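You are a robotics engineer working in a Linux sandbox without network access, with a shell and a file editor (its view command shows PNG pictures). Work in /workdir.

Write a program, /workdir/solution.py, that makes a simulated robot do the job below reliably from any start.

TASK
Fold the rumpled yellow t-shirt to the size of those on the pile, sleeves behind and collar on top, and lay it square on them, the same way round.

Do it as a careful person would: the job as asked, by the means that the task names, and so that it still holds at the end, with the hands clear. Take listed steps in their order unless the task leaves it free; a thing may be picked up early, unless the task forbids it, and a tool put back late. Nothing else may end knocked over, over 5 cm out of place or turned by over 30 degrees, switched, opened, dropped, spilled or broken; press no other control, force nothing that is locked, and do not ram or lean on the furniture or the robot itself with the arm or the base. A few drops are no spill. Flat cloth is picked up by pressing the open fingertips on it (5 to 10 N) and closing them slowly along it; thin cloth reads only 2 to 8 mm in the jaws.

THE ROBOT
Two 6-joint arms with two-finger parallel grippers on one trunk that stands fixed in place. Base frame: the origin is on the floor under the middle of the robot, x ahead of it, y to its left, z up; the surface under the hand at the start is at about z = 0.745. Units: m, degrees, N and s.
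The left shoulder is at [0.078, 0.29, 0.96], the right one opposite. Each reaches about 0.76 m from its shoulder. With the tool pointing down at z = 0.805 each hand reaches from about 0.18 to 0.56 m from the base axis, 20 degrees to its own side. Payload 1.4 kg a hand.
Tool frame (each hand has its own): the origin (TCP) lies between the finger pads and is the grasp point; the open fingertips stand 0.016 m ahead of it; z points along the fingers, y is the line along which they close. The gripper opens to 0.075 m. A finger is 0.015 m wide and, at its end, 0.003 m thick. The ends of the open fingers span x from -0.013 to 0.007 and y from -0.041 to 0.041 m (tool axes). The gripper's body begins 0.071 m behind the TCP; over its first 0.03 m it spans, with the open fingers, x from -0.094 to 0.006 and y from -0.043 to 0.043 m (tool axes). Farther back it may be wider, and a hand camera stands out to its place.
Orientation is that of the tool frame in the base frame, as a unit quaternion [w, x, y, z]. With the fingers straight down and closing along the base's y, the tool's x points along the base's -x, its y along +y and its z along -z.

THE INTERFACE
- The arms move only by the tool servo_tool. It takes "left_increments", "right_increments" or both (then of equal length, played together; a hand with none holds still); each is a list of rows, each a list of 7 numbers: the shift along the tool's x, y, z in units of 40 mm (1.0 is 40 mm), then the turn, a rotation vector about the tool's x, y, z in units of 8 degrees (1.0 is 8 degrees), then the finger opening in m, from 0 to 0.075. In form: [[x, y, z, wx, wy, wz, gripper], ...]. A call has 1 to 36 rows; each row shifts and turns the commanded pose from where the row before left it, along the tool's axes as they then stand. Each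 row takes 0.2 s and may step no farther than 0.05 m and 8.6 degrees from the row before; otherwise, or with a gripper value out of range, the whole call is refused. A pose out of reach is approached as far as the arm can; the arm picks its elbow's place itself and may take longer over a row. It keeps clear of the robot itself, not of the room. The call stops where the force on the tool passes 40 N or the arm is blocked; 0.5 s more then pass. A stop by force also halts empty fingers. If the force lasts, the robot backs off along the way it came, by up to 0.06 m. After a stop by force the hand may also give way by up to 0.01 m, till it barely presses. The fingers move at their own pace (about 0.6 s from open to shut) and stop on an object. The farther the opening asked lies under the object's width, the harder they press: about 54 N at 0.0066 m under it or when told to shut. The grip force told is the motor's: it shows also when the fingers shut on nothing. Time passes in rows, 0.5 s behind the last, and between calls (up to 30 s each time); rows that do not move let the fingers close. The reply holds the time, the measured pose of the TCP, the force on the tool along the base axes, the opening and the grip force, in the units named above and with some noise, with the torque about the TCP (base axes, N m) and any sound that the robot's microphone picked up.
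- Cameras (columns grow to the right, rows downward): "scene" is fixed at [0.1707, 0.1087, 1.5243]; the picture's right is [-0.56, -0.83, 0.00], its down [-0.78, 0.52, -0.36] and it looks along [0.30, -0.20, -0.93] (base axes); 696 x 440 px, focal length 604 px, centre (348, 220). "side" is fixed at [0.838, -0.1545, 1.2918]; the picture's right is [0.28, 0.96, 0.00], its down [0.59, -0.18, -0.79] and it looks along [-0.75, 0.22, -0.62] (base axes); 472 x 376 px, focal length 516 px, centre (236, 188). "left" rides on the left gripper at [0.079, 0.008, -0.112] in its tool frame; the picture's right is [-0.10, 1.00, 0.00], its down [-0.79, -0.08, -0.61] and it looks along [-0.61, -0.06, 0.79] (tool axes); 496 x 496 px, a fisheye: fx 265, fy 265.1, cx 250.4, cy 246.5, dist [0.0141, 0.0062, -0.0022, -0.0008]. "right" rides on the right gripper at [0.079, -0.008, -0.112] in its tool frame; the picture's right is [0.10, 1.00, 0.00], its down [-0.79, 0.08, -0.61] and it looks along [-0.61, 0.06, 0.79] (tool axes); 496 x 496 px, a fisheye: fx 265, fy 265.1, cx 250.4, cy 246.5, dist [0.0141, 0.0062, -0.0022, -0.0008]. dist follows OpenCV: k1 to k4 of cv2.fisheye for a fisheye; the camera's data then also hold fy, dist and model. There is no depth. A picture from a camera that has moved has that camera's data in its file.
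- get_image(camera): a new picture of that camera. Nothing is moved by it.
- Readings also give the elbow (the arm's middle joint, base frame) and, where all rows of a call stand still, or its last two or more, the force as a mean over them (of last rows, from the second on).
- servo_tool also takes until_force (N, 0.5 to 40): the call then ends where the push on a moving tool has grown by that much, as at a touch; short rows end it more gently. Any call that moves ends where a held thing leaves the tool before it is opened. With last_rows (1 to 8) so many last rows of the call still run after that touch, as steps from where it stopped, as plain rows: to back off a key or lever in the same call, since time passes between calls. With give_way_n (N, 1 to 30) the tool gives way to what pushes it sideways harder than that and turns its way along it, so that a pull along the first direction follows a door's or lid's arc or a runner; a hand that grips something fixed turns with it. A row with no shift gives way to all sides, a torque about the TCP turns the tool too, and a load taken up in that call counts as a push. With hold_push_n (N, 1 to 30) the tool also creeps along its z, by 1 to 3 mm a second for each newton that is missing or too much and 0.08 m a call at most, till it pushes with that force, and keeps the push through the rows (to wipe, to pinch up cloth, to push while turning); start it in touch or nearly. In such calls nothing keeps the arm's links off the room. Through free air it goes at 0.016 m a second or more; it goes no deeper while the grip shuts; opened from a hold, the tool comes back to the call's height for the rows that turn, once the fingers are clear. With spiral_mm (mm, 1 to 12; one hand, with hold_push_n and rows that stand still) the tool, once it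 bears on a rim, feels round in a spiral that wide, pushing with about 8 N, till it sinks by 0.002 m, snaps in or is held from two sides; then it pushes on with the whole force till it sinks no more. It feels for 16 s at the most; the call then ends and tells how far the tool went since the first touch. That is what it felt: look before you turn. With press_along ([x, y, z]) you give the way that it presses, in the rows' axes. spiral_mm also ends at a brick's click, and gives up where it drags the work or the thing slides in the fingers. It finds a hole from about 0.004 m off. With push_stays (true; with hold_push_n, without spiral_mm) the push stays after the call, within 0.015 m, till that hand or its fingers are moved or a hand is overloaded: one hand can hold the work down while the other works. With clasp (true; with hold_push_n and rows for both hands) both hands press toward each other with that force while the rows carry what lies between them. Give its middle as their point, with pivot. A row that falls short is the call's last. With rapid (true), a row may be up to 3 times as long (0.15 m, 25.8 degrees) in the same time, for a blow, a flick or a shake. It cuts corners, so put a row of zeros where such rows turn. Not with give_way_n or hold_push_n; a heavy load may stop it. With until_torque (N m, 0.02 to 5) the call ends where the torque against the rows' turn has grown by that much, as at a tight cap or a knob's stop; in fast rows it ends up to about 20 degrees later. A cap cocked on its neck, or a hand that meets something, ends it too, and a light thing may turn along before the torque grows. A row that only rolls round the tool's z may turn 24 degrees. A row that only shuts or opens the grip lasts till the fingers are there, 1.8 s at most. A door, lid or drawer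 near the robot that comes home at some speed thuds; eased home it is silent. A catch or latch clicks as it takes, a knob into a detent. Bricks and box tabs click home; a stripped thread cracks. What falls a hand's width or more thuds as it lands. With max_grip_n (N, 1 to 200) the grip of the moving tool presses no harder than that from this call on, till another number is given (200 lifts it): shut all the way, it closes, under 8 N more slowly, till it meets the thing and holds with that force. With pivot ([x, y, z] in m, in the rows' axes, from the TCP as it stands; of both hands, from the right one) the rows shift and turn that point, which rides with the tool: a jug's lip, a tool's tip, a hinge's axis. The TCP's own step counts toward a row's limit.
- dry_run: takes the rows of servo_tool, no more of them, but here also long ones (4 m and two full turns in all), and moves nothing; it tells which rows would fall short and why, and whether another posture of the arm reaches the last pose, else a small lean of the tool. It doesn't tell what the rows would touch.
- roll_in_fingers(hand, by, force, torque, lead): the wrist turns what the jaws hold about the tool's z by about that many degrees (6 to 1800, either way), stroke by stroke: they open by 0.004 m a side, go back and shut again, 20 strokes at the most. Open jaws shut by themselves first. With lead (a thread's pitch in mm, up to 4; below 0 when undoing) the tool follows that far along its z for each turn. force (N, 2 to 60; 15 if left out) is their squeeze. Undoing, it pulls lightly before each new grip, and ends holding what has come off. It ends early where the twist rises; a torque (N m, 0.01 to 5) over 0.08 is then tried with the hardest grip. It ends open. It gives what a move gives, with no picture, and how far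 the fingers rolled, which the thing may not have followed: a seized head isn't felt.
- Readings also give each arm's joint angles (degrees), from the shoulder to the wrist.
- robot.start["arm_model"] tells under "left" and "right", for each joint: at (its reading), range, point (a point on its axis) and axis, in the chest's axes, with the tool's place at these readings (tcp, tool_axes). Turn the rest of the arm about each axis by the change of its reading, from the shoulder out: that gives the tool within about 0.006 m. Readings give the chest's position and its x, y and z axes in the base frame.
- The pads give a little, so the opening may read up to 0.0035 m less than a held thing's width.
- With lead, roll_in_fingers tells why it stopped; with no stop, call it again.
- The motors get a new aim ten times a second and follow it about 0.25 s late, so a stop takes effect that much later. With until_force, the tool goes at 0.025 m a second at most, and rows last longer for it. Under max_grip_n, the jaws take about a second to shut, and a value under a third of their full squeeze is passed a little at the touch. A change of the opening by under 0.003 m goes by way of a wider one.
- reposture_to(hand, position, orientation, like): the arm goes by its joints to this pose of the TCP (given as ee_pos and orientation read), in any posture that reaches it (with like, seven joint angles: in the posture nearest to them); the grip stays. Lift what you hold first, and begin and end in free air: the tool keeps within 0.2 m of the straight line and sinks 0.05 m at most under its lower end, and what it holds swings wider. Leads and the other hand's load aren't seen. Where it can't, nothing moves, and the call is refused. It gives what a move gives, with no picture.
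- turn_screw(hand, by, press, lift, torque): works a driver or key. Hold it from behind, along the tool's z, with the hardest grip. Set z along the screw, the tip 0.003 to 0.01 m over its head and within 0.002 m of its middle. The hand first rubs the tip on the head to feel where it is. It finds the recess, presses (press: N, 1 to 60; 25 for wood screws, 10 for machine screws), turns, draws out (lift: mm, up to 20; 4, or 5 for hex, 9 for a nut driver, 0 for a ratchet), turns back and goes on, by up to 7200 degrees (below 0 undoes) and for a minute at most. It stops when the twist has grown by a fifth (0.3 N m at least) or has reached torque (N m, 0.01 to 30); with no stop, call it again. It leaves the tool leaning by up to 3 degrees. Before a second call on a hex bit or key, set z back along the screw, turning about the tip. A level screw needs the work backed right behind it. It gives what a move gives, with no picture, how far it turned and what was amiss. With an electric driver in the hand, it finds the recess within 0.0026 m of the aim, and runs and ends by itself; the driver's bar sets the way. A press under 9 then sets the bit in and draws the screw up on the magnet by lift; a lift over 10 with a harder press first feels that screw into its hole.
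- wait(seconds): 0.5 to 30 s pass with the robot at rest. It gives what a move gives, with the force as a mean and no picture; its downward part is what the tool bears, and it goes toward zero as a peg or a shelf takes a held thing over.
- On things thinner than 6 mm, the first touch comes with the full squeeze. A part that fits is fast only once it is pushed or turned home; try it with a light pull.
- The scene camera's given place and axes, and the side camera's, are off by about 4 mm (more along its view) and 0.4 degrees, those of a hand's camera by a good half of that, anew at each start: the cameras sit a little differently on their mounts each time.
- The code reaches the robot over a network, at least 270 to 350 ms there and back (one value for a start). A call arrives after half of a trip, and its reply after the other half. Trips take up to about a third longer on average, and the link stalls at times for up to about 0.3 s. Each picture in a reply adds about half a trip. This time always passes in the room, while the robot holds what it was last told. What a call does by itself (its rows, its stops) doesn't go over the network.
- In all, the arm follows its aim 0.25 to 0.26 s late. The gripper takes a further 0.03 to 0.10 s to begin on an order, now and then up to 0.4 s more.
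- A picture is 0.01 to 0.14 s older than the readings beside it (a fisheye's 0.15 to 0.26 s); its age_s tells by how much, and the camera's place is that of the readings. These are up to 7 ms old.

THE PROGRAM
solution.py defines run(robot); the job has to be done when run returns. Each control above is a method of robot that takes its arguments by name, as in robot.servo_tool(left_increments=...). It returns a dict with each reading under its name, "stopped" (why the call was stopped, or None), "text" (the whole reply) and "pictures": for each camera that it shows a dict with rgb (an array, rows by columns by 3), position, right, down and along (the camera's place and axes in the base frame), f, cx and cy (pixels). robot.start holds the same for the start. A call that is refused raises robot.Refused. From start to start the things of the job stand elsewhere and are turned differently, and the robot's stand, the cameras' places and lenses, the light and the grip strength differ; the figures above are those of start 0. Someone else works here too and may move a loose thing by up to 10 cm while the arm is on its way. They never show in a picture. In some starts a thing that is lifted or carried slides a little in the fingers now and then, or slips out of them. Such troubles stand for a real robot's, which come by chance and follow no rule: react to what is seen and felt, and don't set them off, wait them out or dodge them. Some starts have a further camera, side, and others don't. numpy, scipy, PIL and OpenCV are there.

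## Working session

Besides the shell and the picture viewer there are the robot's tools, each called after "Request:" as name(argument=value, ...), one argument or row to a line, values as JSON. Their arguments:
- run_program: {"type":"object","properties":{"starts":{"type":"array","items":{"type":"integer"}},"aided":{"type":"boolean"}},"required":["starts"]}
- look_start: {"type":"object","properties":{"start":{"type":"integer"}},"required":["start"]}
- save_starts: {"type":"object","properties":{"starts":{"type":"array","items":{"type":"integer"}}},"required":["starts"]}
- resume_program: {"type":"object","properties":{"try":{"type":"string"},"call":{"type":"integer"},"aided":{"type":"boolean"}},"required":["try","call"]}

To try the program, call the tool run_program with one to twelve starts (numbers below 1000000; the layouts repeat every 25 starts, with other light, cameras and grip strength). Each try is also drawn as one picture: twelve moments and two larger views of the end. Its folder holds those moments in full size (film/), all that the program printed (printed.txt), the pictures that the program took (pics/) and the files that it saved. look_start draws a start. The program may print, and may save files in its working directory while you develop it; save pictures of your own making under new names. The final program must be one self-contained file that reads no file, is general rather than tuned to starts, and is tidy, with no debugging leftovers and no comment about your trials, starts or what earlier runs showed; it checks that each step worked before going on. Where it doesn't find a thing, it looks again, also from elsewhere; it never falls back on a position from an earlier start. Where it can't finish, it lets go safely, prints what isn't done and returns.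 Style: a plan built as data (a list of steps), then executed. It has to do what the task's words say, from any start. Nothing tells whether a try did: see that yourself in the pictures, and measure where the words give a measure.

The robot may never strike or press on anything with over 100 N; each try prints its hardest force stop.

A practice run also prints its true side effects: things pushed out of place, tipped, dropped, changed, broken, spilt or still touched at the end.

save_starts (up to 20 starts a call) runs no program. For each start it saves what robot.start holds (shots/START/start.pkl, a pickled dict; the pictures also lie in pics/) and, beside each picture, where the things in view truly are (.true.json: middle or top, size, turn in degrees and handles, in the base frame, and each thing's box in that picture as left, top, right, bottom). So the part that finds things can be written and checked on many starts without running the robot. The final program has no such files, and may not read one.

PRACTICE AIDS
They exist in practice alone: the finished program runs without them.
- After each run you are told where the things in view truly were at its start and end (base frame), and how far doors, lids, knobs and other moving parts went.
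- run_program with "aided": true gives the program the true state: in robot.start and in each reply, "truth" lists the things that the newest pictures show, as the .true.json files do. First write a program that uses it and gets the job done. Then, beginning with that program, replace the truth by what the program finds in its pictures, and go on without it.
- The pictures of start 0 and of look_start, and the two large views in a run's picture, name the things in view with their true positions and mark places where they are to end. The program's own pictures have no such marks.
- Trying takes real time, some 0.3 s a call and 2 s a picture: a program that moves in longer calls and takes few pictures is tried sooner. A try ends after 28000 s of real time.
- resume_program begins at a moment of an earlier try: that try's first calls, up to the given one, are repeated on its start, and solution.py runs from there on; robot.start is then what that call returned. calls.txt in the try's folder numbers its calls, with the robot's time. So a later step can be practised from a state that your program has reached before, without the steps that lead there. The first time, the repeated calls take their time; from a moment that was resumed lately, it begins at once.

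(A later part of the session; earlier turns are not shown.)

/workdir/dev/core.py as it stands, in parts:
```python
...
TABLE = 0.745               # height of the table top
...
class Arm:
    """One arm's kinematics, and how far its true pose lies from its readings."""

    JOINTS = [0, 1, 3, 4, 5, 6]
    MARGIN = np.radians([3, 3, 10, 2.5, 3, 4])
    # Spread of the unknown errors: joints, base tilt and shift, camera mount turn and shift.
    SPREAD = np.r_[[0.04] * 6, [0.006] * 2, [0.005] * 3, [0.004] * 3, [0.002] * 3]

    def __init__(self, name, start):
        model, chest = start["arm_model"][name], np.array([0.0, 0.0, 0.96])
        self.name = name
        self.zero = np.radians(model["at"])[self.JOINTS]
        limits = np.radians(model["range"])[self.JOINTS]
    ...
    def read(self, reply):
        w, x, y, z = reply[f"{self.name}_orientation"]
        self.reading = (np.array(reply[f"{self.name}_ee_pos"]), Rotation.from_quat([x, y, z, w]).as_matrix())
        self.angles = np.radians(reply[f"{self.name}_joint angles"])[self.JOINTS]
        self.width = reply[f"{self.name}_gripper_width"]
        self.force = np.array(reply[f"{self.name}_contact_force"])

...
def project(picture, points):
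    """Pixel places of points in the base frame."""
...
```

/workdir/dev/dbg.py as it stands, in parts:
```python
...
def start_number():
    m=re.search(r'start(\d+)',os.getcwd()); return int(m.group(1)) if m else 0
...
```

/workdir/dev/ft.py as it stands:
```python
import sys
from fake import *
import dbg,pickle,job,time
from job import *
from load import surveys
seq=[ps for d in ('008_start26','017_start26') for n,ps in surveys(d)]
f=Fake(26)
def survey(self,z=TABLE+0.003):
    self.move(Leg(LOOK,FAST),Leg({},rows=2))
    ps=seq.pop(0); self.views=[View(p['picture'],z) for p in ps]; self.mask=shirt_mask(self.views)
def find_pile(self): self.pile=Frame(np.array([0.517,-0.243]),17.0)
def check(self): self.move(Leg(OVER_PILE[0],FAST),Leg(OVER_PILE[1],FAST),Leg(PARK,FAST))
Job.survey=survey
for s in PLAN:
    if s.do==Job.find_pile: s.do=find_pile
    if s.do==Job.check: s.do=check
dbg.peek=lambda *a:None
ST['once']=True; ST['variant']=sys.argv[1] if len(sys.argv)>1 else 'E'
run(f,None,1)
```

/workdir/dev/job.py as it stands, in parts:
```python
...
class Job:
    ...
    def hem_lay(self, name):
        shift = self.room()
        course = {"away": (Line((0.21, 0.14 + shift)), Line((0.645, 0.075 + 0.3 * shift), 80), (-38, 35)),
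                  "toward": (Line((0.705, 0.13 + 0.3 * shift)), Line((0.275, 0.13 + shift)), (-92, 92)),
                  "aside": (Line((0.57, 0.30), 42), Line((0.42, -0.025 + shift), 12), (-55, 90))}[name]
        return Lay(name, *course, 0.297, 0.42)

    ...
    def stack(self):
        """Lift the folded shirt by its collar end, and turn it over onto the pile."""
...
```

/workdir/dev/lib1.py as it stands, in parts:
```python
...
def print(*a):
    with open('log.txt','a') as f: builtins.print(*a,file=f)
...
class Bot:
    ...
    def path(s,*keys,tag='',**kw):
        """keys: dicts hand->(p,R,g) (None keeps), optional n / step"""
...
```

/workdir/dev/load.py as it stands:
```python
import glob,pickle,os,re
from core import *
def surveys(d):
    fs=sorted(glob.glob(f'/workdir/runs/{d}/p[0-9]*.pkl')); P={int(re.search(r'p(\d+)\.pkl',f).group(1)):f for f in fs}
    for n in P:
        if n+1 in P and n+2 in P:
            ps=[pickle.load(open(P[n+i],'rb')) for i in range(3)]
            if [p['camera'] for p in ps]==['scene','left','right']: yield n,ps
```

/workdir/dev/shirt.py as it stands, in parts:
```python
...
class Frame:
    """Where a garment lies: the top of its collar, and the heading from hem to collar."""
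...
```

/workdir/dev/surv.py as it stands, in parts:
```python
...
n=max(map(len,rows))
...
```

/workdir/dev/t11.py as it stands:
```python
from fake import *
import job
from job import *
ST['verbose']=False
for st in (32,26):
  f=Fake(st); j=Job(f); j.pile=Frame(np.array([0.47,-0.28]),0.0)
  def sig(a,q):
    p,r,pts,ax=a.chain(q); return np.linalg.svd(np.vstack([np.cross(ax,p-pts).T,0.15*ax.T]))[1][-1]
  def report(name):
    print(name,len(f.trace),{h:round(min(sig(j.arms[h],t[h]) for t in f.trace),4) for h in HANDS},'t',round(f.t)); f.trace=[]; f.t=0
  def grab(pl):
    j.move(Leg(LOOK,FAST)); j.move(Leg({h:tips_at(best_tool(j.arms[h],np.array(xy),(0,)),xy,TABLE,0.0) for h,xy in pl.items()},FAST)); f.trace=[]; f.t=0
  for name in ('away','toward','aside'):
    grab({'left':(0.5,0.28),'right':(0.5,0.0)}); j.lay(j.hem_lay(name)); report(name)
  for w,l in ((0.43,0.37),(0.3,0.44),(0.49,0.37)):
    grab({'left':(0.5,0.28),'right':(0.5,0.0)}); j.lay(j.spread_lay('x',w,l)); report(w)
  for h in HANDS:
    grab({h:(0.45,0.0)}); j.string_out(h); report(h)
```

```bash
cd /workdir/dev; sed -i 's/Line((0.705, 0.13 + 0.3 \* shift)), Line((0.275, 0.13 + shift))/Line((0.697, 0.12 + 0.3 * shift), 86), Line((0.272, 0.13 + shift))/' job.py
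python3 - <<'EOF'
s=open('t11.py').read()
s=s.replace("{h:round(min(sig(j.arms[h],t[h]) for t in f.trace),4) for h in HANDS}","{h:min((float(round(sig(j.arms[h],t[h]),4)),i,np.degrees(t[h]).round().astype(int).tolist()) for i,t in enumerate(f.trace)) for h in HANDS}").replace("(32,26)","(32,)")
open('t11.py','w').write(s)
EOF
python3 t11.py; python3 ft.py E 2>&1 | grep -vE "^#|axes|saved|truth|grain" | cut -c1-200 | tail -30
```

```text
away 45 {'left': (0.011, 44, [2, 74, 25, 43, 64, -30]), 'right': (0.0272, 44, [18, 63, 44, 35, 81, -12])} t 11
toward 43 {'left': (0.0391, 1, [2, 54, 57, 69, 90, 4]), 'right': (0.0265, 18, [29, 43, 39, 15, 97, -59])} t 10
aside 43 {'left': (0.0106, 42, [29, 72, 25, 54, 76, -23]), 'right': (0.028, 1, [35, 60, 46, 59, 100, 32])} t 10
0.43 40 {'left': (0.0391, 1, [2, 54, 57, 69, 90, 4]), 'right': (0.028, 1, [35, 60, 46, 59, 100, 32])} t 10
0.3 42 {'left': (0.0391, 1, [2, 54, 57, 69, 90, 4]), 'right': (0.0246, 18, [27, 43, 37, 16, 97, -59])} t 10
0.49 40 {'left': (0.0391, 1, [2, 54, 57, 69, 90, 4]), 'right': (0.028, 1, [35, 60, 46, 59, 100, 32])} t 10
left 36 {'left': (0.0148, 11, [40, 36, 28, 27, 90, 0]), 'right': (0.0662, 0, [26, -4, 84, 79, 92, -52])} t 9
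right 33 {'left': (0.0658, 0, [-13, -6, 86, 84, 78, -90]), 'right': (0.0025, 32, [58, 73, 16, 71, 99, 29])} t 8
   TXT ['']
   TXT ['']
   TXT ['']
   refit 0.926 Frame(top=array([0.24526475, 0.15214287]), head=np.float64(167.1566749390014))
STEP fold the sleeves in 128.5
   TXT ['']
   TXT ['']
   TXT ['']
   TXT ['']
   TXT ['']
   TXT ['']
   TXT ['']
   refit 0.914 Frame(top=array([0.24498626, 0.15878936]), head=np.float64(167.48793013926286))
STEP fold the hem up to the collar 153.2
   TXT ['']
   TXT ['']
   half 0.05860907296429502
   TXT ['']
   TXT ['']
   refit 0.792 Frame(top=array([0.25318319, 0.15354235]), head=np.float64(165.28612587864916))
STEP look at the pile again 166.1
STEP turn the shirt over onto the pile 166.1
   TXT ['']
   TXT ['']
   TXT ['']
   TXT ['']
   TXT ['']
STEP check the result 183.9
   TXT ['']
The shirt lies folded on the pile.
```

```bash
cd /workdir/dev; sed -i 's/MARGIN = np.radians(\[3, 3, 10, 2.5, 3, 4\])/MARGIN = np.radians([3, 3, 21, 2.5, 3, 4])/' core.py; python3 t11.py | cut -c1-150; python3 ft.py A 2>&1 | grep -E "reach|fast|TROUBLE|shirt lies"; cat > /workdir/solution.py <<'EOF'
import sys,os
sys.path.insert(0,'/workdir/dev')
import job,dbg
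def run(robot):
    dbg.ST.update(once=True,variant='A' if dbg.start_number()%2 else 'E')
    job.TIME_LIMIT=310
    job.run(robot)
EOF
```

```text
away 45 {'left': (0.011, 44, [2, 74, 25, 43, 64, -30]), 'right': (0.0272, 44, [18, 63, 44, 35, 81, -12])} t 11
toward 43 {'left': (0.0391, 1, [2, 54, 57, 69, 90, 4]), 'right': (0.0265, 18, [29, 43, 39, 15, 97, -59])} t 10
aside 43 {'left': (0.0106, 42, [29, 72, 25, 54, 76, -23]), 'right': (0.028, 1, [35, 60, 46, 59, 100, 32])} t 10
0.43 40 {'left': (0.0391, 1, [2, 54, 57, 69, 90, 4]), 'right': (0.028, 1, [35, 60, 46, 59, 100, 32])} t 10
0.3 42 {'left': (0.0391, 1, [2, 54, 57, 69, 90, 4]), 'right': (0.0246, 18, [27, 43, 37, 16, 97, -59])} t 10
0.49 40 {'left': (0.0391, 1, [2, 54, 57, 69, 90, 4]), 'right': (0.028, 1, [35, 60, 46, 59, 100, 32])} t 10
left 36 {'left': (0.0148, 11, [40, 36, 28, 27, 90, 0]), 'right': (0.0662, 0, [26, -4, 84, 79, 92, -52])} t 9
right 33 {'left': (0.0658, 0, [-13, -6, 86, 84, 78, -90]), 'right': (0.0086, 30, [57, 78, 23, 63, 97, 29])} t 8
The shirt lies folded on the pile.
```

Request:
run_program(
  starts=[26,53,54,58,59,60],
  aided=true,
)

```text
start 26: the program ran to its end; ended at 327 s after 117 calls; force stops 0; side effects: none; picture: runs/022_start26/film.png
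truly, at the start (base frame, m): small yellow t-shirt middle [0.386, 0.139, 0.779], its own corners (two of the hem, then the upper outer ends) [[0.377, 0.102, 0.747], [0.364, 0.159, 0.747], [0.374, 0.238, 0.746], [0.441, 0.103, 0.746]], the middle of its top edge [0.38, 0.17, 0.803], 19% lying open; folded red t-shirt middle [0.408, -0.277, 0.776], turned -73.0 degrees; folded blue t-shirt middle [0.406, -0.27, 0.755], turned -75.0 degrees
truly, at the end (base frame, m): small yellow t-shirt middle [0.397, 0.199, 0.76], its own corners (two of the hem, then the upper outer ends) [[0.314, 0.232, 0.747], [0.33, 0.441, 0.756], [0.429, 0.132, 0.788], [0.541, 0.058, 0.758]], the middle of its top edge [0.432, 0.04, 0.76], 34% lying open; folded red t-shirt middle [0.408, -0.277, 0.776], turned -73.0 degrees; folded blue t-shirt middle [0.406, -0.27, 0.755], turned -75.0 degrees
Stopped, as the shirt did not come to lie flat in time. Not done: lay the shirt out flat, face down; fold the hem's corners in; fold the sleeves in; fold the hem up to the collar; look at the pile again; turn the shirt over onto the pile; check the result.

start 53: the program ran to its end; ended at 327 s after 122 calls; force stops 0; side effects: none; picture: runs/022_start53/film.png
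truly, at the start (base frame, m): small yellow t-shirt middle [0.385, 0.145, 0.779], its own corners (two of the hem, then the upper outer ends) [[0.317, 0.145, 0.747], [0.374, 0.146, 0.746], [0.415, 0.051, 0.746], [0.327, 0.227, 0.751]], the middle of its top edge [0.477, 0.139, 0.746], 21% lying open; folded red t-shirt middle [0.36, -0.289, 0.776], turned -93.0 degrees; folded blue t-shirt middle [0.358, -0.289, 0.755], turned -96.0 degrees
truly, at the end (base frame, m): small yellow t-shirt middle [0.394, 0.128, 0.751], its own corners (two of the hem, then the upper outer ends) [[0.597, 0.278, 0.747], [0.577, 0.012, 0.747], [0.279, -0.104, 0.756], [0.29, 0.373, 0.762]], the middle of its top edge [0.373, 0.133, 0.751], 74% lying open; folded red t-shirt middle [0.36, -0.289, 0.776], turned -93.0 degrees; folded blue t-shirt middle [0.358, -0.289, 0.755], turned -96.0 degrees
Stopped, as the shirt did not come to lie flat in time. Not done: lay the shirt out flat, face down; fold the hem's corners in; fold the sleeves in; fold the hem up to the collar; look at the pile again; turn the shirt over onto the pile; check the result.

start 54: the program ran to its end; ended at 242 s after 102 calls; force stops 0; side effects: none; picture: runs/022_start54/film.png
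truly, at the start (base frame, m): small yellow t-shirt middle [0.386, 0.139, 0.779], its own corners (two of the hem, then the upper outer ends) [[0.377, 0.102, 0.747], [0.364, 0.159, 0.747], [0.374, 0.238, 0.746], [0.441, 0.103, 0.746]], the middle of its top edge [0.38, 0.17, 0.803], 19% lying open; folded red t-shirt middle [0.357, -0.272, 0.776], turned -85.0 degrees; folded blue t-shirt middle [0.357, -0.266, 0.755], turned -87.0 degrees
truly, at the end (base frame, m): small yellow t-shirt middle [0.459, 0.112, 0.753], its own corners (two of the hem, then the upper outer ends) [[0.682, 0.162, 0.756], [0.653, 0.061, 0.756], [0.374, 0.174, 0.77], [0.382, 0.166, 0.763]], the middle of its top edge [0.26, 0.143, 0.747], 55% lying open; folded red t-shirt middle [0.357, -0.272, 0.776], turned -85.0 degrees; folded blue t-shirt middle [0.357, -0.266, 0.755], turned -87.0 degrees
Could not fold the hem up to the collar: the place to pinch is out of reach. Trying again.

start 58: the program ran to its end; ended at 333 s after 122 calls; force stops 0; side effects: none; picture: runs/022_start58/film.png
truly, at the start (base frame, m): small yellow t-shirt middle [0.385, 0.145, 0.779], its own corners (two of the hem, then the upper outer ends) [[0.317, 0.145, 0.747], [0.374, 0.146, 0.746], [0.415, 0.051, 0.746], [0.327, 0.227, 0.751]], the middle of its top edge [0.477, 0.139, 0.746], 21% lying open; folded red t-shirt middle [0.369, -0.274, 0.776], turned -97.0 degrees; folded blue t-shirt middle [0.367, -0.276, 0.755], turned -100.0 degrees
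truly, at the end (base frame, m): small yellow t-shirt middle [0.384, 0.207, 0.759], its own corners (two of the hem, then the upper outer ends) [[0.369, 0.307, 0.747], [0.324, 0.437, 0.763], [0.471, 0.177, 0.754], [0.428, 0.013, 0.754]], the middle of its top edge [0.484, 0.077, 0.747], 40% lying open; folded red t-shirt middle [0.369, -0.274, 0.776], turned -97.0 degrees; folded blue t-shirt middle [0.367, -0.276, 0.755], turned -100.0 degrees
Stopped, as the shirt did not come to lie flat in time. Not done: lay the shirt out flat, face down; fold the hem's corners in; fold the sleeves in; fold the hem up to the collar; look at the pile again; turn the shirt over onto the pile; check the result.

start 59: the program ran to its end; ended at 341 s after 127 calls; force stops 0; side effects: none; picture: runs/022_start59/film.png
truly, at the start (base frame, m): small yellow t-shirt middle [0.374, 0.14, 0.779], its own corners (two of the hem, then the upper outer ends) [[0.383, 0.178, 0.747], [0.396, 0.121, 0.747], [0.386, 0.041, 0.746], [0.319, 0.177, 0.746]], the middle of its top edge [0.38, 0.109, 0.803], 19% lying open; folded red t-shirt middle [0.327, -0.272, 0.776], turned -92.0 degrees; folded blue t-shirt middle [0.325, -0.271, 0.755], turned -95.0 degrees
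truly, at the end (base frame, m): small yellow t-shirt middle [0.423, 0.197, 0.756], its own corners (two of the hem, then the upper outer ends) [[0.419, 0.211, 0.746], [0.317, 0.432, 0.747], [0.479, 0.144, 0.774], [0.536, 0.011, 0.748]], the middle of its top edge [0.375, 0.031, 0.765], 45% lying open; folded red t-shirt middle [0.327, -0.272, 0.776], turned -92.0 degrees; folded blue t-shirt middle [0.325, -0.271, 0.755], turned -95.0 degrees
A pinch was cut short: stopped in row 10 (left hand): the held thing left the tool; the commanded pose is now the measured one
Stopped, as the shirt did not come to lie flat in time. Not done: lay the shirt out flat, face down; fold the hem's corners in; fold the sleeves in; fold the hem up to the collar; look at the pile again; turn the shirt over onto the pile; check the result.

start 60: the program ran to its end; ended at 339 s after 136 calls; force stops 2, the hardest at 40 N; side effects: none; picture: runs/022_start60/film.png
truly, at the start (base frame, m): small yellow t-shirt middle [0.374, 0.14, 0.779], its own corners (two of the hem, then the upper outer ends) [[0.383, 0.177, 0.747], [0.396, 0.12, 0.747], [0.386, 0.041, 0.746], [0.319, 0.177, 0.746]], the middle of its top edge [0.38, 0.109, 0.803], 19% lying open; folded red t-shirt middle [0.353, -0.275, 0.776], turned -81.0 degrees; folded blue t-shirt middle [0.353, -0.266, 0.755], turned -83.0 degrees
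truly, at the end (base frame, m): small yellow t-shirt middle [0.396, 0.194, 0.76], its own corners (two of the hem, then the upper outer ends) [[0.44, 0.129, 0.762], [0.538, 0.044, 0.751], [0.439, 0.0, 0.757], [0.318, 0.447, 0.753]], the middle of its top edge [0.441, 0.243, 0.754], 40% lying open; folded red t-shirt middle [0.353, -0.275, 0.776], turned -81.0 degrees; folded blue t-shirt middle [0.353, -0.266, 0.755], turned -83.0 degrees
Could not lay the shirt out flat, face down: a pose was out of reach. Trying again.
A pinch was cut short: stopped in row 10 (left hand): the held thing left the tool; the commanded pose is now the measured one
A pinch was cut short: stopped in row 6 (left hand): the force on the tool passed its limit at 40 N (the readings are from after the stop); the commanded pose is now the measured one
A pinch was cut short: stopped in row 6 (left hand): the force on the tool passed its limit at 40 N (the readings are from after the stop); the commanded pose is now the measured one
Could not lay the shirt out flat, face down: the fingers did not get hold of the cloth. Trying again.
Stopped, as the shirt did not come to lie flat in time. Not done: lay the shirt out flat, face down; fold the hem's corners in; fold the sleeves in; fold the hem up to the collar; look at the pile again; turn the shirt over onto the pile; check the result.
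```

```bash
cd /workdir; for s in 26 53 54; do echo "=== $s"; grep -E "MOVE\?|fit |flat |TROUBLE|TXT|string|REPINCH|saved" runs/022_start$s/log.txt | grep -v STEP | sed -e 's/np.float64//g' -e 's/saved \([0-9]*\) survey/[\1]/' | cut -c1-170 | tr '\n' ' ' | sed 's/ \[\([0-9]*\)\] /\n[\1] /g'; echo; done; SEL='*survey' SC=0.62 COLS=7 python3 dev/surv.py 022 26 53 54
```

```text
=== 26
saved 1 pile
[2] MOVE? string {'left': [0.508, 0.14]} REPINCH ['left']
[3] MOVE? string {'left': [0.368, 0.118]}
[4]    string 0.456 MOVE? diagonal {'left': [0.344, 0.422], 'right': [0.502, -0.006]}
[5]    fit 0.95 0.102 -42 136 0.08 {('hem', 1): [0.278, 0.381], ('cuff', 1): [0.581, 0.272]} 0 MOVE? side {'left': [0.278, 0.381], 'right': [0.581, 0.272]} MOVE? string {'left': [0.278, 0.381]}
[6] MOVE? string {'left': [0.492, 0.006]}
[7]    string 0.462 MOVE? diagonal {'left': [0.33, 0.434], 'right': [0.478, -0.004]}
[8] MOVE? string {'left': [0.306, 0.378]}
[9] MOVE? string {'left': [0.514, 0.038]}
[10]    string 0.456 MOVE? diagonal {'left': [0.314, 0.424], 'right': [0.496, 0.006]}
[11] MOVE? string {'left': [0.3, 0.382]}
[12] 
=== 53
saved 1 pile
[2] MOVE? string {'left': [0.316, 0.248]}
[3] MOVE? string {'left': [0.52, 0.36]}
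[4]    string 0.419 MOVE? string {'left': [0.528, 0.086]}
[5]    string 0.428 MOVE? string {'left': [0.44, 0.034]}
[6]    string 0.448 MOVE? string {'left': [0.522, 0.024]}
[7]    string 0.425 MOVE? string {'left': [0.434, 0.042]}
[8]    string 0.424 MOVE? string {'left': [0.426, 0.036]}
[9]    string 0.454 MOVE? diagonal {'left': [0.316, 0.446], 'right': [0.448, 0.012]}
[10] MOVE? string {'left': [0.266, -0.038]}
[11] MOVE? string {'left': [0.454, 0.0]}
[12]    string 0.48 MOVE? diagonal {'left': [0.29, 0.448], 'right': [0.486, 0.01]}
[13]    flat 0.771 0.595 0.974 0.113 Frame(top=array([0.17958019, 0.12468605]), head=(-179.8999363901512)) 0 
=== 54
saved 1 pile
[2] MOVE? string {'left': [0.292, 0.206]}
[3] MOVE? string {'left': [0.494, 0.204]}
[4]    string 0.476 MOVE? diagonal {'left': [0.324, 0.444], 'right': [0.402, -0.026]}
[5]    fit 0.93 0.106 41 51 0.08 {('hem', -1): [0.269, -0.101], ('cuff', 1): [0.245, 0.408], ('cuff', -1): [0.58, 0.031]} 2 MOVE? cuffs {'left': [0.245, 0.408], 'right': [0.58, 0.031]}
[6]    fit 0.94 0.109 177 270 0.09 {('hem', 1): [0.623, -0.071], ('hem', -1): [0.637, 0.243], ('cuff', 1): [0.295, -0.129], ('cuff', -1): [0.319, 0.34]} 0 MOVE? toward {'left': [0.637, 0.243], 'right': [0.623, -0.071]}
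[7]    flat 0.917 0.976 0.951 0.142 Frame(top=array([0.67791695, 0.14235266]), head=(1.890172296464442)) 29    fit 0.95 0.142 2 0 1.0 {('hem', 1): [0.253, 0.276], ('hem', -1): [0.256, -0.023], ('cuff', 1): [0.521, 0.328], ('cuff', -1): [0.584, -0.104]} 29 MOVE? away {'left': [0.254, 0.276], 'right': [0.256, -0.022]}
[8]    flat 0.939 0.987 0.943 0.146 Frame(top=array([0.23117351, 0.1483749 ]), head=(170.80508815664075)) 0
[9]    refit 0.922 Frame(top=array([0.25591065, 0.14920337]), head=(172.0480752885827))
[10]    refit 0.908 Frame(top=array([0.25570676, 0.14618622]), head=(171.91545355216613)) TROUBLE the place to pinch is out of reach 
```

View /workdir/pics/v.jpg

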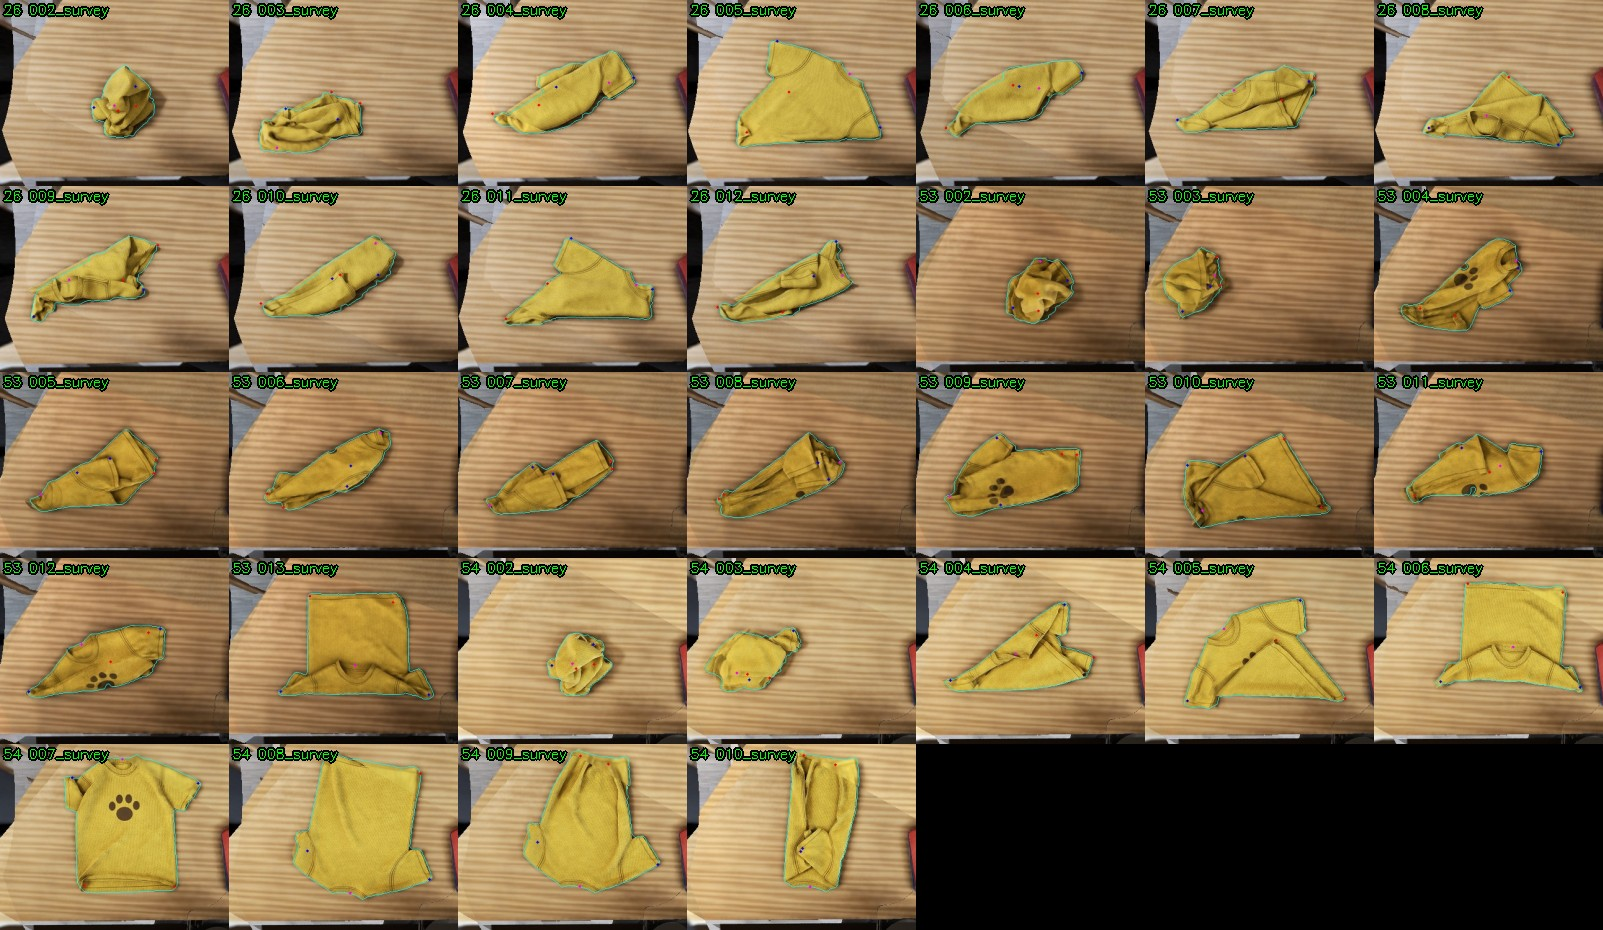

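```bash
cd /workdir; cat > dev/lg.sh <<'EOF'
#!/bin/bash
run=$1; shift
for s in "$@"; do echo "=== $s"; grep -E "MOVE\?|fit |flat |TROUBLE|TXT|string|REPINCH|saved|END|half" runs/${run}_start$s/log.txt | grep -v STEP | sed -e 's/np.float64//g' -e 's/saved \([0-9]*\) \(.*\)/[\1]/' -e 's/Frame(top=array//' -e 's/\(\.[0-9][0-9][0-9]\)[0-9]*/\1/g' -e "s/'//g" | cut -c1-${W:-150} | tr '\n' ' ' | sed -e 's/ \[\([0-9]*\)\] /\n[\1] /g' -e 's/  */ /g'; echo; done
EOF
chmod +x dev/lg.sh; dev/lg.sh 022 58 59 60; SEL='*survey' SC=0.62 COLS=7 python3 dev/surv.py 022 58 59 60
```

```text
=== 58
[1]
[2] MOVE? string {left: [0.322, 0.246]}
[3] MOVE? string {left: [0.5, 0.336]}
[4] string 0.352 MOVE? string {left: [0.346, 0.11]}
[5] string 0.373 MOVE? string {left: [0.556, 0.158]}
[6] string 0.386 MOVE? string {left: [0.518, 0.12]}
[7] string 0.419 MOVE? string {left: [0.456, 0.03]}
[8] string 0.431 MOVE? diagonal {left: [0.33, 0.432], right: [0.496, 0.034]}
[9] MOVE? string {left: [0.294, -0.036]}
[10] MOVE? string {left: [0.41, 0.024]}
[11] string 0.433 MOVE? string {left: [0.496, 0.028]}
[12] string 0.409 MOVE? string {left: [0.472, 0.056]}
[13] 
=== 59
[1]
[2] MOVE? string {left: [0.36, 0.242]}
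[3] MOVE? string {left: [0.346, 0.24]}
[4] string 0.449 MOVE? string {left: [0.442, 0.002]}
[5] string 0.479 MOVE? diagonal {left: [0.318, 0.434], right: [0.47, -0.02]}
[6] MOVE? string {left: [0.248, 0.392]}
[7] MOVE? string {left: [0.52, 0.014]}
[8] string 0.467 MOVE? diagonal {left: [0.322, 0.442], right: [0.484, 0.004]}
[9] MOVE? string {left: [0.276, 0.404]}
[10] MOVE? string {left: [0.466, -0.016]}
[11] string 0.464 MOVE? diagonal {left: [0.306, 0.43], right: [0.484, 0.002]}
[12] MOVE? string {left: [0.28, 0.38]} TXT [stopped in row 10 (left hand): the held thing left the tool; the commanded pose is now the measured one] REPINCH [left]
[13] 
=== 60
[1]
[2] MOVE? string {left: [0.46, 0.076]} TXT [left hand out of reach, approached as far as the arm can: row 16 (row 16: the arm is stretched; short by 0.003 m and 0.0 degrees)] TROUBLE a pose was out of reach
[3] MOVE? string {left: [0.452, 0.24]}
[4] MOVE? string {left: [0.49, 0.092]}
[5] string 0.461 MOVE? diagonal {left: [0.314, 0.432], right: [0.412, -0.018]}
[6] MOVE? string {left: [0.294, 0.376]} TXT [stopped in row 10 (left hand): the held thing left the tool; the commanded pose is now the measured one] REPINCH [left] TXT [stopped in row 6 (left hand): the force on the tool passed its limit at 40 N (the readings are from after the stop); the commanded pose is now REPINCH [left] TXT [stopped in row 6 (left hand): the force on the tool passed its limit at 40 N (the readings are from after the stop); the commanded pose is now REPINCH [left] TROUBLE the fingers did not get hold of the cloth
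[7] MOVE? string {left: [0.292, 0.374]} MOVE? string {left: [0.284, -0.058]}
[8] MOVE? string {left: [0.424, 0.1]}
[9] string 0.424 MOVE? string {left: [0.446, 0.018]}
[10] string 0.458 MOVE? diagonal {left: [0.328, 0.422], right: [0.462, -0.016]}
[11] MOVE? string {left: [0.286, 0.356]}
[12] MOVE? string {left: [0.51, 0.052]}
[13] 
```

View /workdir/pics/v.jpg

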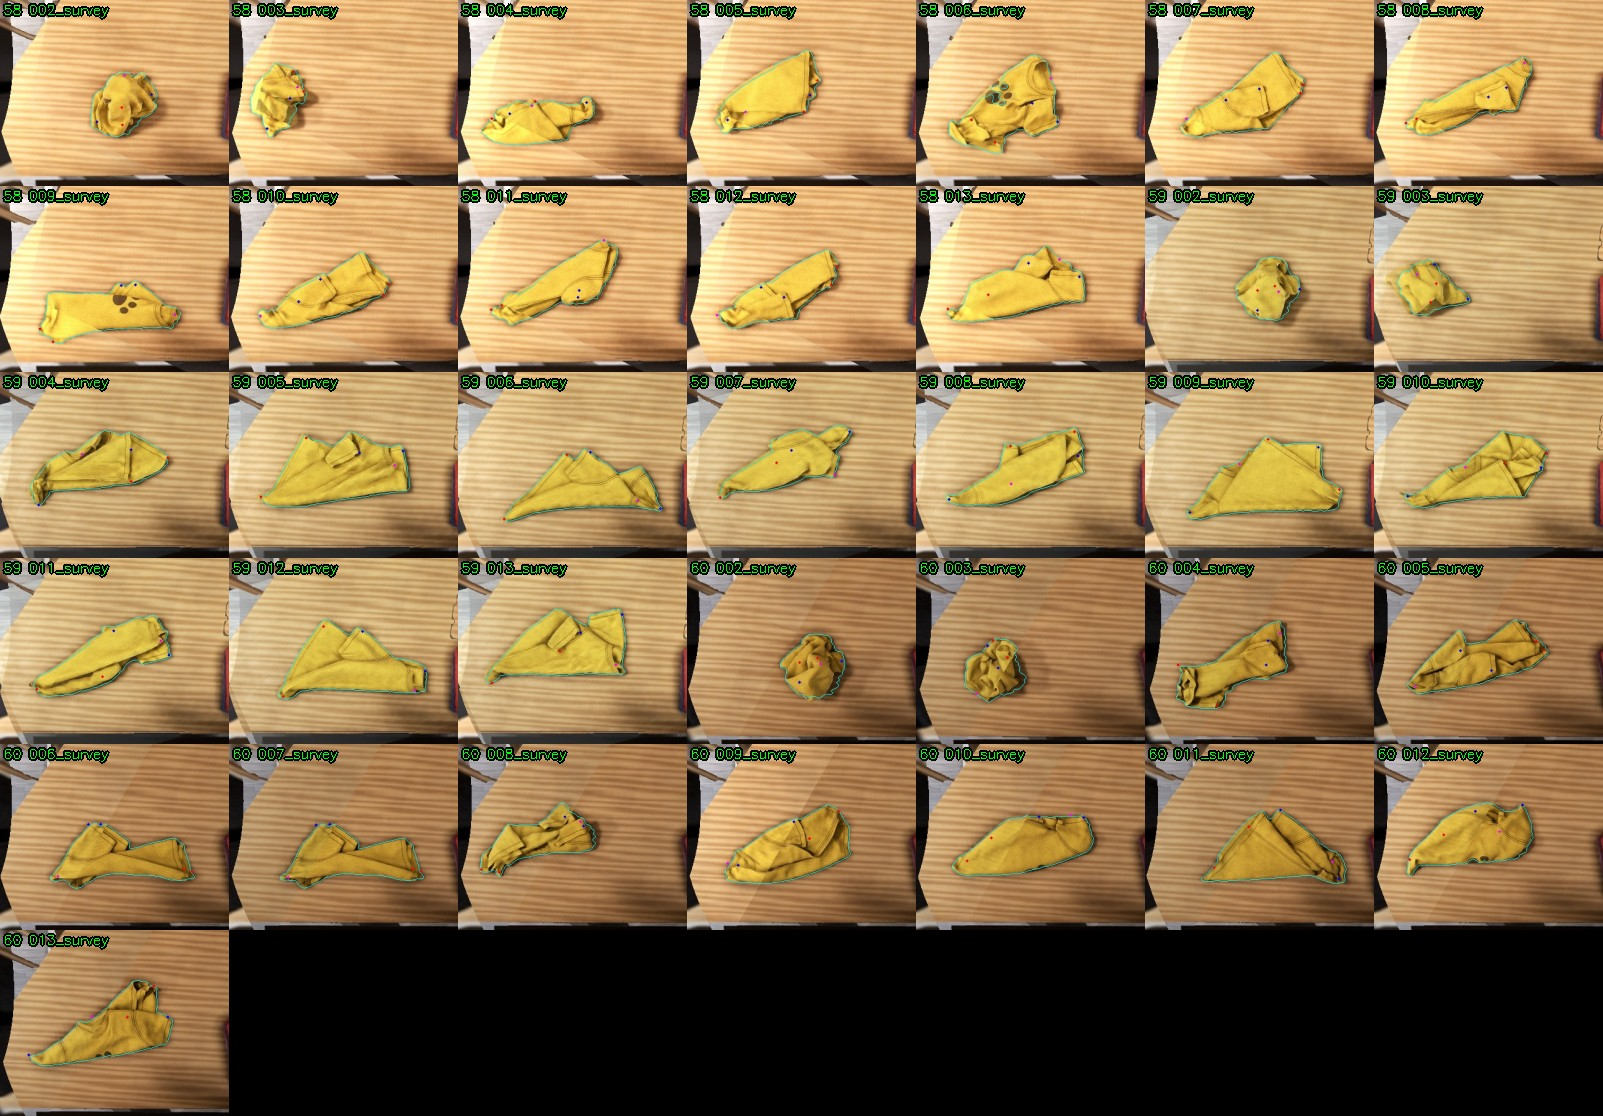

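```bash
cd /workdir/dev; cat > zoom.py <<'EOF'
"""zoom.py run:start:k ... : fine top views (1 mm) of survey k, from each camera"""
import sys,core
from job import *
from load import surveys
def fine(p,box,res=0.001,z=TABLE+0.006):
    xs=np.arange(box[1],box[0],-res); ys=np.arange(box[3],box[2],-res)
    g=np.stack([*np.meshgrid(xs,ys,indexing='ij'),np.full((len(xs),len(ys)),z)],-1)
    return cv2.remap(np.ascontiguousarray(p['rgb']),project(p,g).astype(np.float32),None,cv2.INTER_CUBIC)
if __name__=='__main__':
  rows=[]
  for a in sys.argv[1:]:
    r,s,k=a.split(':'); ps=list(surveys(f'{r}_start{s}'))[int(k)-2][1]
    rows.append(np.hstack([fine(p['picture'],(0.24,0.6,-0.09,0.46)) for p in ps]))
  cv2.imwrite('/workdir/pics/v.jpg',np.vstack(rows)[...,::-1],[1,92])
EOF
python3 zoom.py 022:59:6 022:58:8 022:53:7
```

```text
(no output)
```

View /workdir/pics/v.jpg

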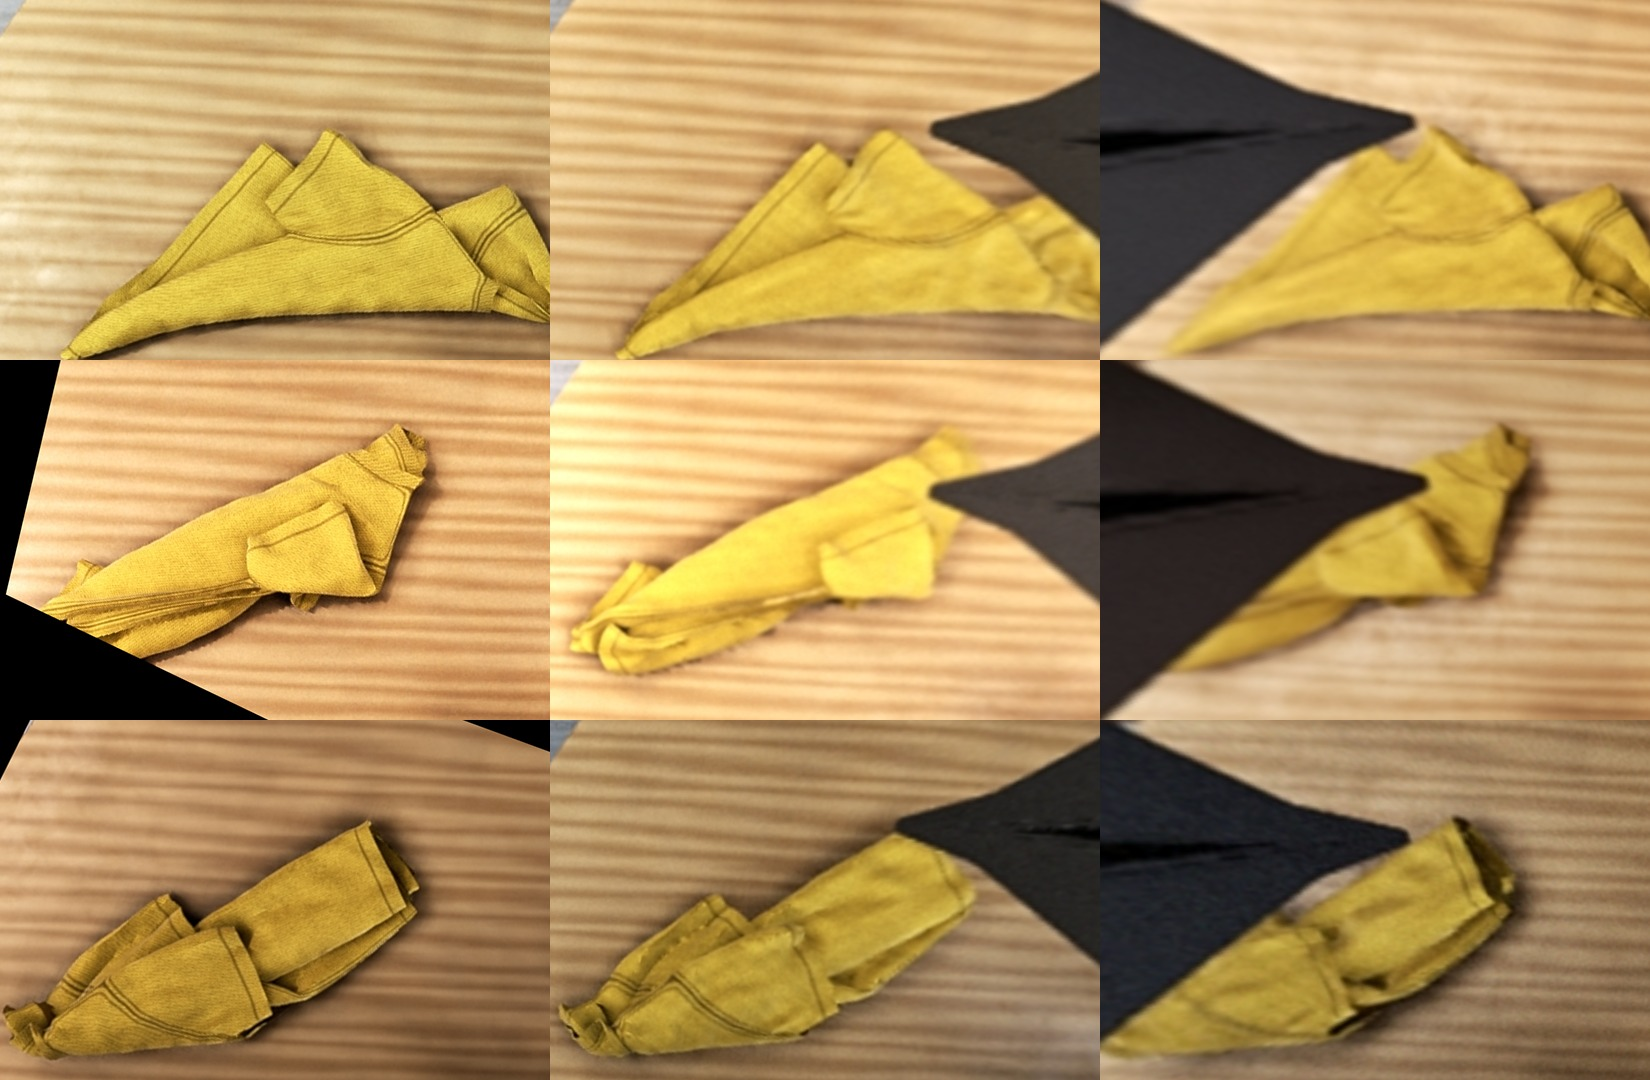

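```bash
cd /workdir/dev; cat > grips.py <<'EOF'
import re,sys,glob,numpy as np
for d in sorted(sum((glob.glob(f'/workdir/runs/{r}_*') for r in sys.argv[1:]),[])):
    L=open(d+'/log.txt').read().split('\n'); T=None; out=[]; mv=None; k=0
    for i,l in enumerate(L):
        m=re.match(r'   truth (\[\[.*\]\]) neck (\[.*?\]) open ([\d.]+)',l)
        if m: T=np.array(eval(m.group(1))+[eval(m.group(2))]); op=m.group(3)
        m=re.match(r'saved (\d+) survey',l)
        if m: k=int(m.group(1)); out.append(f'\n  [{k}] open {op}')
        m=re.match(r'MOVE\? (\w+) (\{.*\})',l)
        if m: mv=(m.group(1),eval(m.group(2)))
        if mv and re.match(r'#\d+ \[',l) and re.search(r'n=(\d+)',l) and int(re.search(r'n=(\d+)',l).group(1))>8:
            s=mv[0]
            for h,xy in mv[1].items():
                w=re.search(r'\| '+h[0]+r' .*? w([\d.]+)',l)
                dd=np.linalg.norm(T[:,:2]-xy,axis=1)
                s+=f" {h[0]} w{w.group(1) if w else '?'} ("+' '.join(f'{n}{x*100:.0f}' for n,x in zip(('H','h','C','c','N'),dd) if x<0.075)+')'
            out.append(s); mv=None
    print(d.split('/')[-1],' '.join(out).replace('\n  ','|'))
EOF
python3 grips.py 019 022 | grep -v 019_start26
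```

```text
019_start25 |[2] open 0.21 string l w4.1 (c2) |[3] open 0.18 string l w4.9 () |[4] open 0.46 string l w4.1 (N4) |[5] open 0.33 string l w5.0 (H0 h3) |[6] open 0.34 string l w4.1 (c6 N3) |[7] open 0.37 string l w4.2 (h1) |[8] open 0.36 diagonal l w3.6 (h1) r w5.5 (c2) |[9] open 0.67 cuffs l w4.1 (C1) r w4.1 (c1) |[10] open 0.72 toward l w4.2 (h2) r w2.2 (H0) |[11] open 0.93 aside r w44.7 (H1) l w44.8 (h2) |[12] open 0.93 side l w4.3 (H1) r w4.1 (c1) |[13] open 0.81 cuffs l w49.8 (C2) r w37.0 (c1) |[14] open 0.81 cuffs l w1.5 (C2) r w2.7 (c1) |[15] open 0.72
019_start27 |[2] open 0.21 string l w4.0 (c3) |[3] open 0.25 string l w3.8 () |[4] open 0.31 string l w2.7 (H1 c7) |[5] open 0.33 diagonal l w4.2 (H1) r w2.9 (N4) |[6] open 0.32 string l w4.0 (H1) |[7] open 0.38 string l w3.6 (C1 N5) |[8] open 0.35 diagonal l w5.5 (C2) r w3.8 (H6 c1) |[9] open 0.75 aside r w2.1 (H0) l w3.4 (h1) |[10] open 0.56 away l w3.8 (H1) r w2.7 (h2) |[11] open 0.71 toward l w1.9 (H2) r w4.2 (h1) |[12] open 0.85 away l w2.7 (H0) r w4.8 (h2) |[13] open 0.83 toward l w2.7 (H2) r w4.2 (h2) |[14] open 0.9 away l w4.4 (H1) r w4.2 (h2) |[15] open 0.88 string l w1.9 (H3) |[16] open 0.4
019_start30 |[2] open 0.19 string l w7.1 () |[3] open 0.26 string l w3.7 (c5) |[4] open 0.36 string l w4.0 (h5 C2) |[5] open 0.46 diagonal l w5.9 (C2) r w3.7 (H3) |[6] open 0.67 side l w50.5 (c2) r w50.2 (H1) |[7] open 0.67 side l w49.6 (c2) r w49.9 (H1) |[8] open 0.67 side l w49.9 (c2) r w50.5 (H1) |[9] open 0.67 side l w50.2 (c2) r w49.6 (H1) |[10] open 0.67 string l w4.7 (C1) |[11] open 0.34 string l w4.7 (H5 c1) |[12] open 0.42 diagonal l w4.7 (c2) r w2.5 (h0) |[13] open 0.72 side l w4.7 (C2) r w2.2 (h0) |[14] open 0.86 toward l w4.3 (H2) r w5.0 (h3) |[15] open 0.78 cuffs l w4.0 (c4) r w5.0 (C3) |[16] open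 0.77
019_start31 |[2] open 0.21 string l w3.4 (C7 N7) |[3] open 0.26 string l w4.2 () |[4] open 0.38 string l w4.2 (h2 C5) |[5] open 0.4 diagonal l w4.2 (h1) r w4.2 (N5) |[6] open 0.38 string l w3.8 (h2) |[7] open 0.43 string l w3.8 (c2) |[8] open 0.37 diagonal l w4.6 (c1) r w4.2 (C1) |[9] open 0.79 toward l w1.9 (H0) r w2.7 (h1) |[10] open 0.94 away l w44.8 (H1) r w45.2 (h1) |[11] open 0.94 away l w45.2 (H1) r w45.6 (h1) |[12] open 0.94 away l w44.8 (H1) r w44.8 (h1) |[13] open 0.95 away l w45.6 (H1) r w45.2 (h1) |[14] open 0.95 string l w3.8 (c1) |[15] open 0.39 string l w2.7 (h1) |[16] open 0.42
019_start32 |[2] open 0.19 string l w0.0 (C1) |[3] open 0.19 string l w3.4 (C1) |[4] open 0.36 string l w3.6 (H7) |[5] open 0.33 string l w3.4 (C6) |[6] open 0.41 diagonal l w4.8 (C5) r w3.6 (H5) |[7] open 0.48 toward l w5.2 (h1 c2) r w5.5 (H2) |[8] open 0.51 side l w4.8 (h3 c2) r w3.2 (H1) |[9] open 0.51 aside r w1.7 (H1) l w5.2 (h4 c1) |[10] open 0.45 away l w2.7 (H4) r w4.6 (h2 c2) |[11] open 0.24 string l w4.2 (H2) |[12] open 0.26 string l w4.1 (C3) |[13] open 0.34 string l w3.9 (H6) |[14] open 0.39 diagonal l w3.9 (H2) r w2.2 (C2) |[15] open 0.67 cuffs l w25.1 (c2) r w25.1 (C1) |[16] open 0.66
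022_start26 |[2] open 0.19 string l w0.0 () |[3] open 0.29 string l w4.6 (h2) |[4] open 0.39 diagonal l w2.9 (h1) r w2.9 (c4) |[5] open 0.69 string l w4.8 (h4) |[6] open 0.35 string l w4.6 (c1) |[7] open 0.38 diagonal l w3.1 (c0) r w2.9 (h1 C3) |[8] open 0.4 string l w6.2 (c2) |[9] open 0.36 string l w3.1 (h2) |[10] open 0.34 diagonal l w4.3 (h3) r w4.8 (N7) |[11] open 0.48 string l w3.8 (h1) |[12] open 0.34
022_start53 |[2] open 0.21 string l w7.3 (c2) |[3] open 0.18 string l w5.0 (h6) |[4] open 0.38 string l w4.3 (c7 N5) |[5] open 0.37 string l w3.6 (H5 h0) |[6] open 0.32 string l w4.3 (N3) |[7] open 0.33 string l w5.0 (H3 h0) |[8] open 0.36 string l w4.6 (c7 N1) |[9] open 0.47 diagonal l w4.3 (N2) r w4.0 (H6 h1) |[10] open 0.58 string l w4.6 (h2) |[11] open 0.39 string l w4.0 (c1) |[12] open 0.4 diagonal l w4.0 (c0) r w2.0 (h5 C1) |[13] open 0.74
022_start54 |[2] open 0.19 string l w6.5 () |[3] open 0.27 string l w3.7 (c1) |[4] open 0.43 diagonal l w4.0 (c1) r w3.1 (h1) |[5] open 0.7 cuffs l w2.5 (c2) r w1.9 (C1) |[6] open 0.71 toward l w1.9 (H1) r w4.0 (h1) |[7] open 0.93 away l w4.0 (H1) r w4.0 (h0) |[8] open 0.94 |[9] open 0.81 |[10] open 0.55
022_start58 |[2] open 0.21 string l w7.3 (c2) |[3] open 0.18 string l w4.5 (h1 N6) |[4] open 0.26 string l w8.5 (c4) |[5] open 0.32 string l w4.0 () |[6] open 0.42 string l w3.2 (N5) |[7] open 0.37 string l w2.5 (H4 h1) |[8] open 0.31 diagonal l w4.3 (H3 h1) r w4.5 (N3) |[9] open 0.37 string l w6.1 (N2) |[10] open 0.34 string l w4.6 (H4 h1) |[11] open 0.32 string l w5.6 (N6) |[12] open 0.31 string l w4.8 (H7 h1) |[13] open 0.4
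022_start59 |[2] open 0.19 string l w7.0 (H7) |[3] open 0.17 string l w4.6 (c1) |[4] open 0.37 string l w3.5 (h0) |[5] open 0.5 diagonal l w4.1 (h0) r w3.5 (c1 N6) |[6] open 0.4 string l w3.8 (h0) |[7] open 0.32 string l w4.1 (c1) |[8] open 0.36 diagonal l w3.8 (c1) r w4.3 (h5 C4) |[9] open 0.53 string l w4.3 (c1) |[10] open 0.39 string l w3.5 (h1 C6) |[11] open 0.36 diagonal l w4.1 (h1) r w4.3 (N4) |[12] open 0.46 string l w22.9 (h2) |[13] open 0.45
022_start60 |[2] open 0.19 string l w4.3 () |[3] open 0.17 string l w4.7 (H5 h5 c7) |[4] open 0.34 string l w2.2 (c6 N2) |[5] open 0.38 diagonal l w4.7 (N3) r w4.3 (H2 h5) |[6] open 0.36 string l w24.8 (N2) |[7] open 0.35 string l w6.5 (H3 h3) |[8] open 0.28 string l w4.3 (c5 N6) |[9] open 0.42 string l w3.2 (h7) |[10] open 0.39 diagonal l w5.4 (h5) r w5.0 (c3 N7) |[11] open 0.44 string l w4.0 (h5) |[12] open 0.39 string l w4.0 (c2) |[13] open 0.4
```

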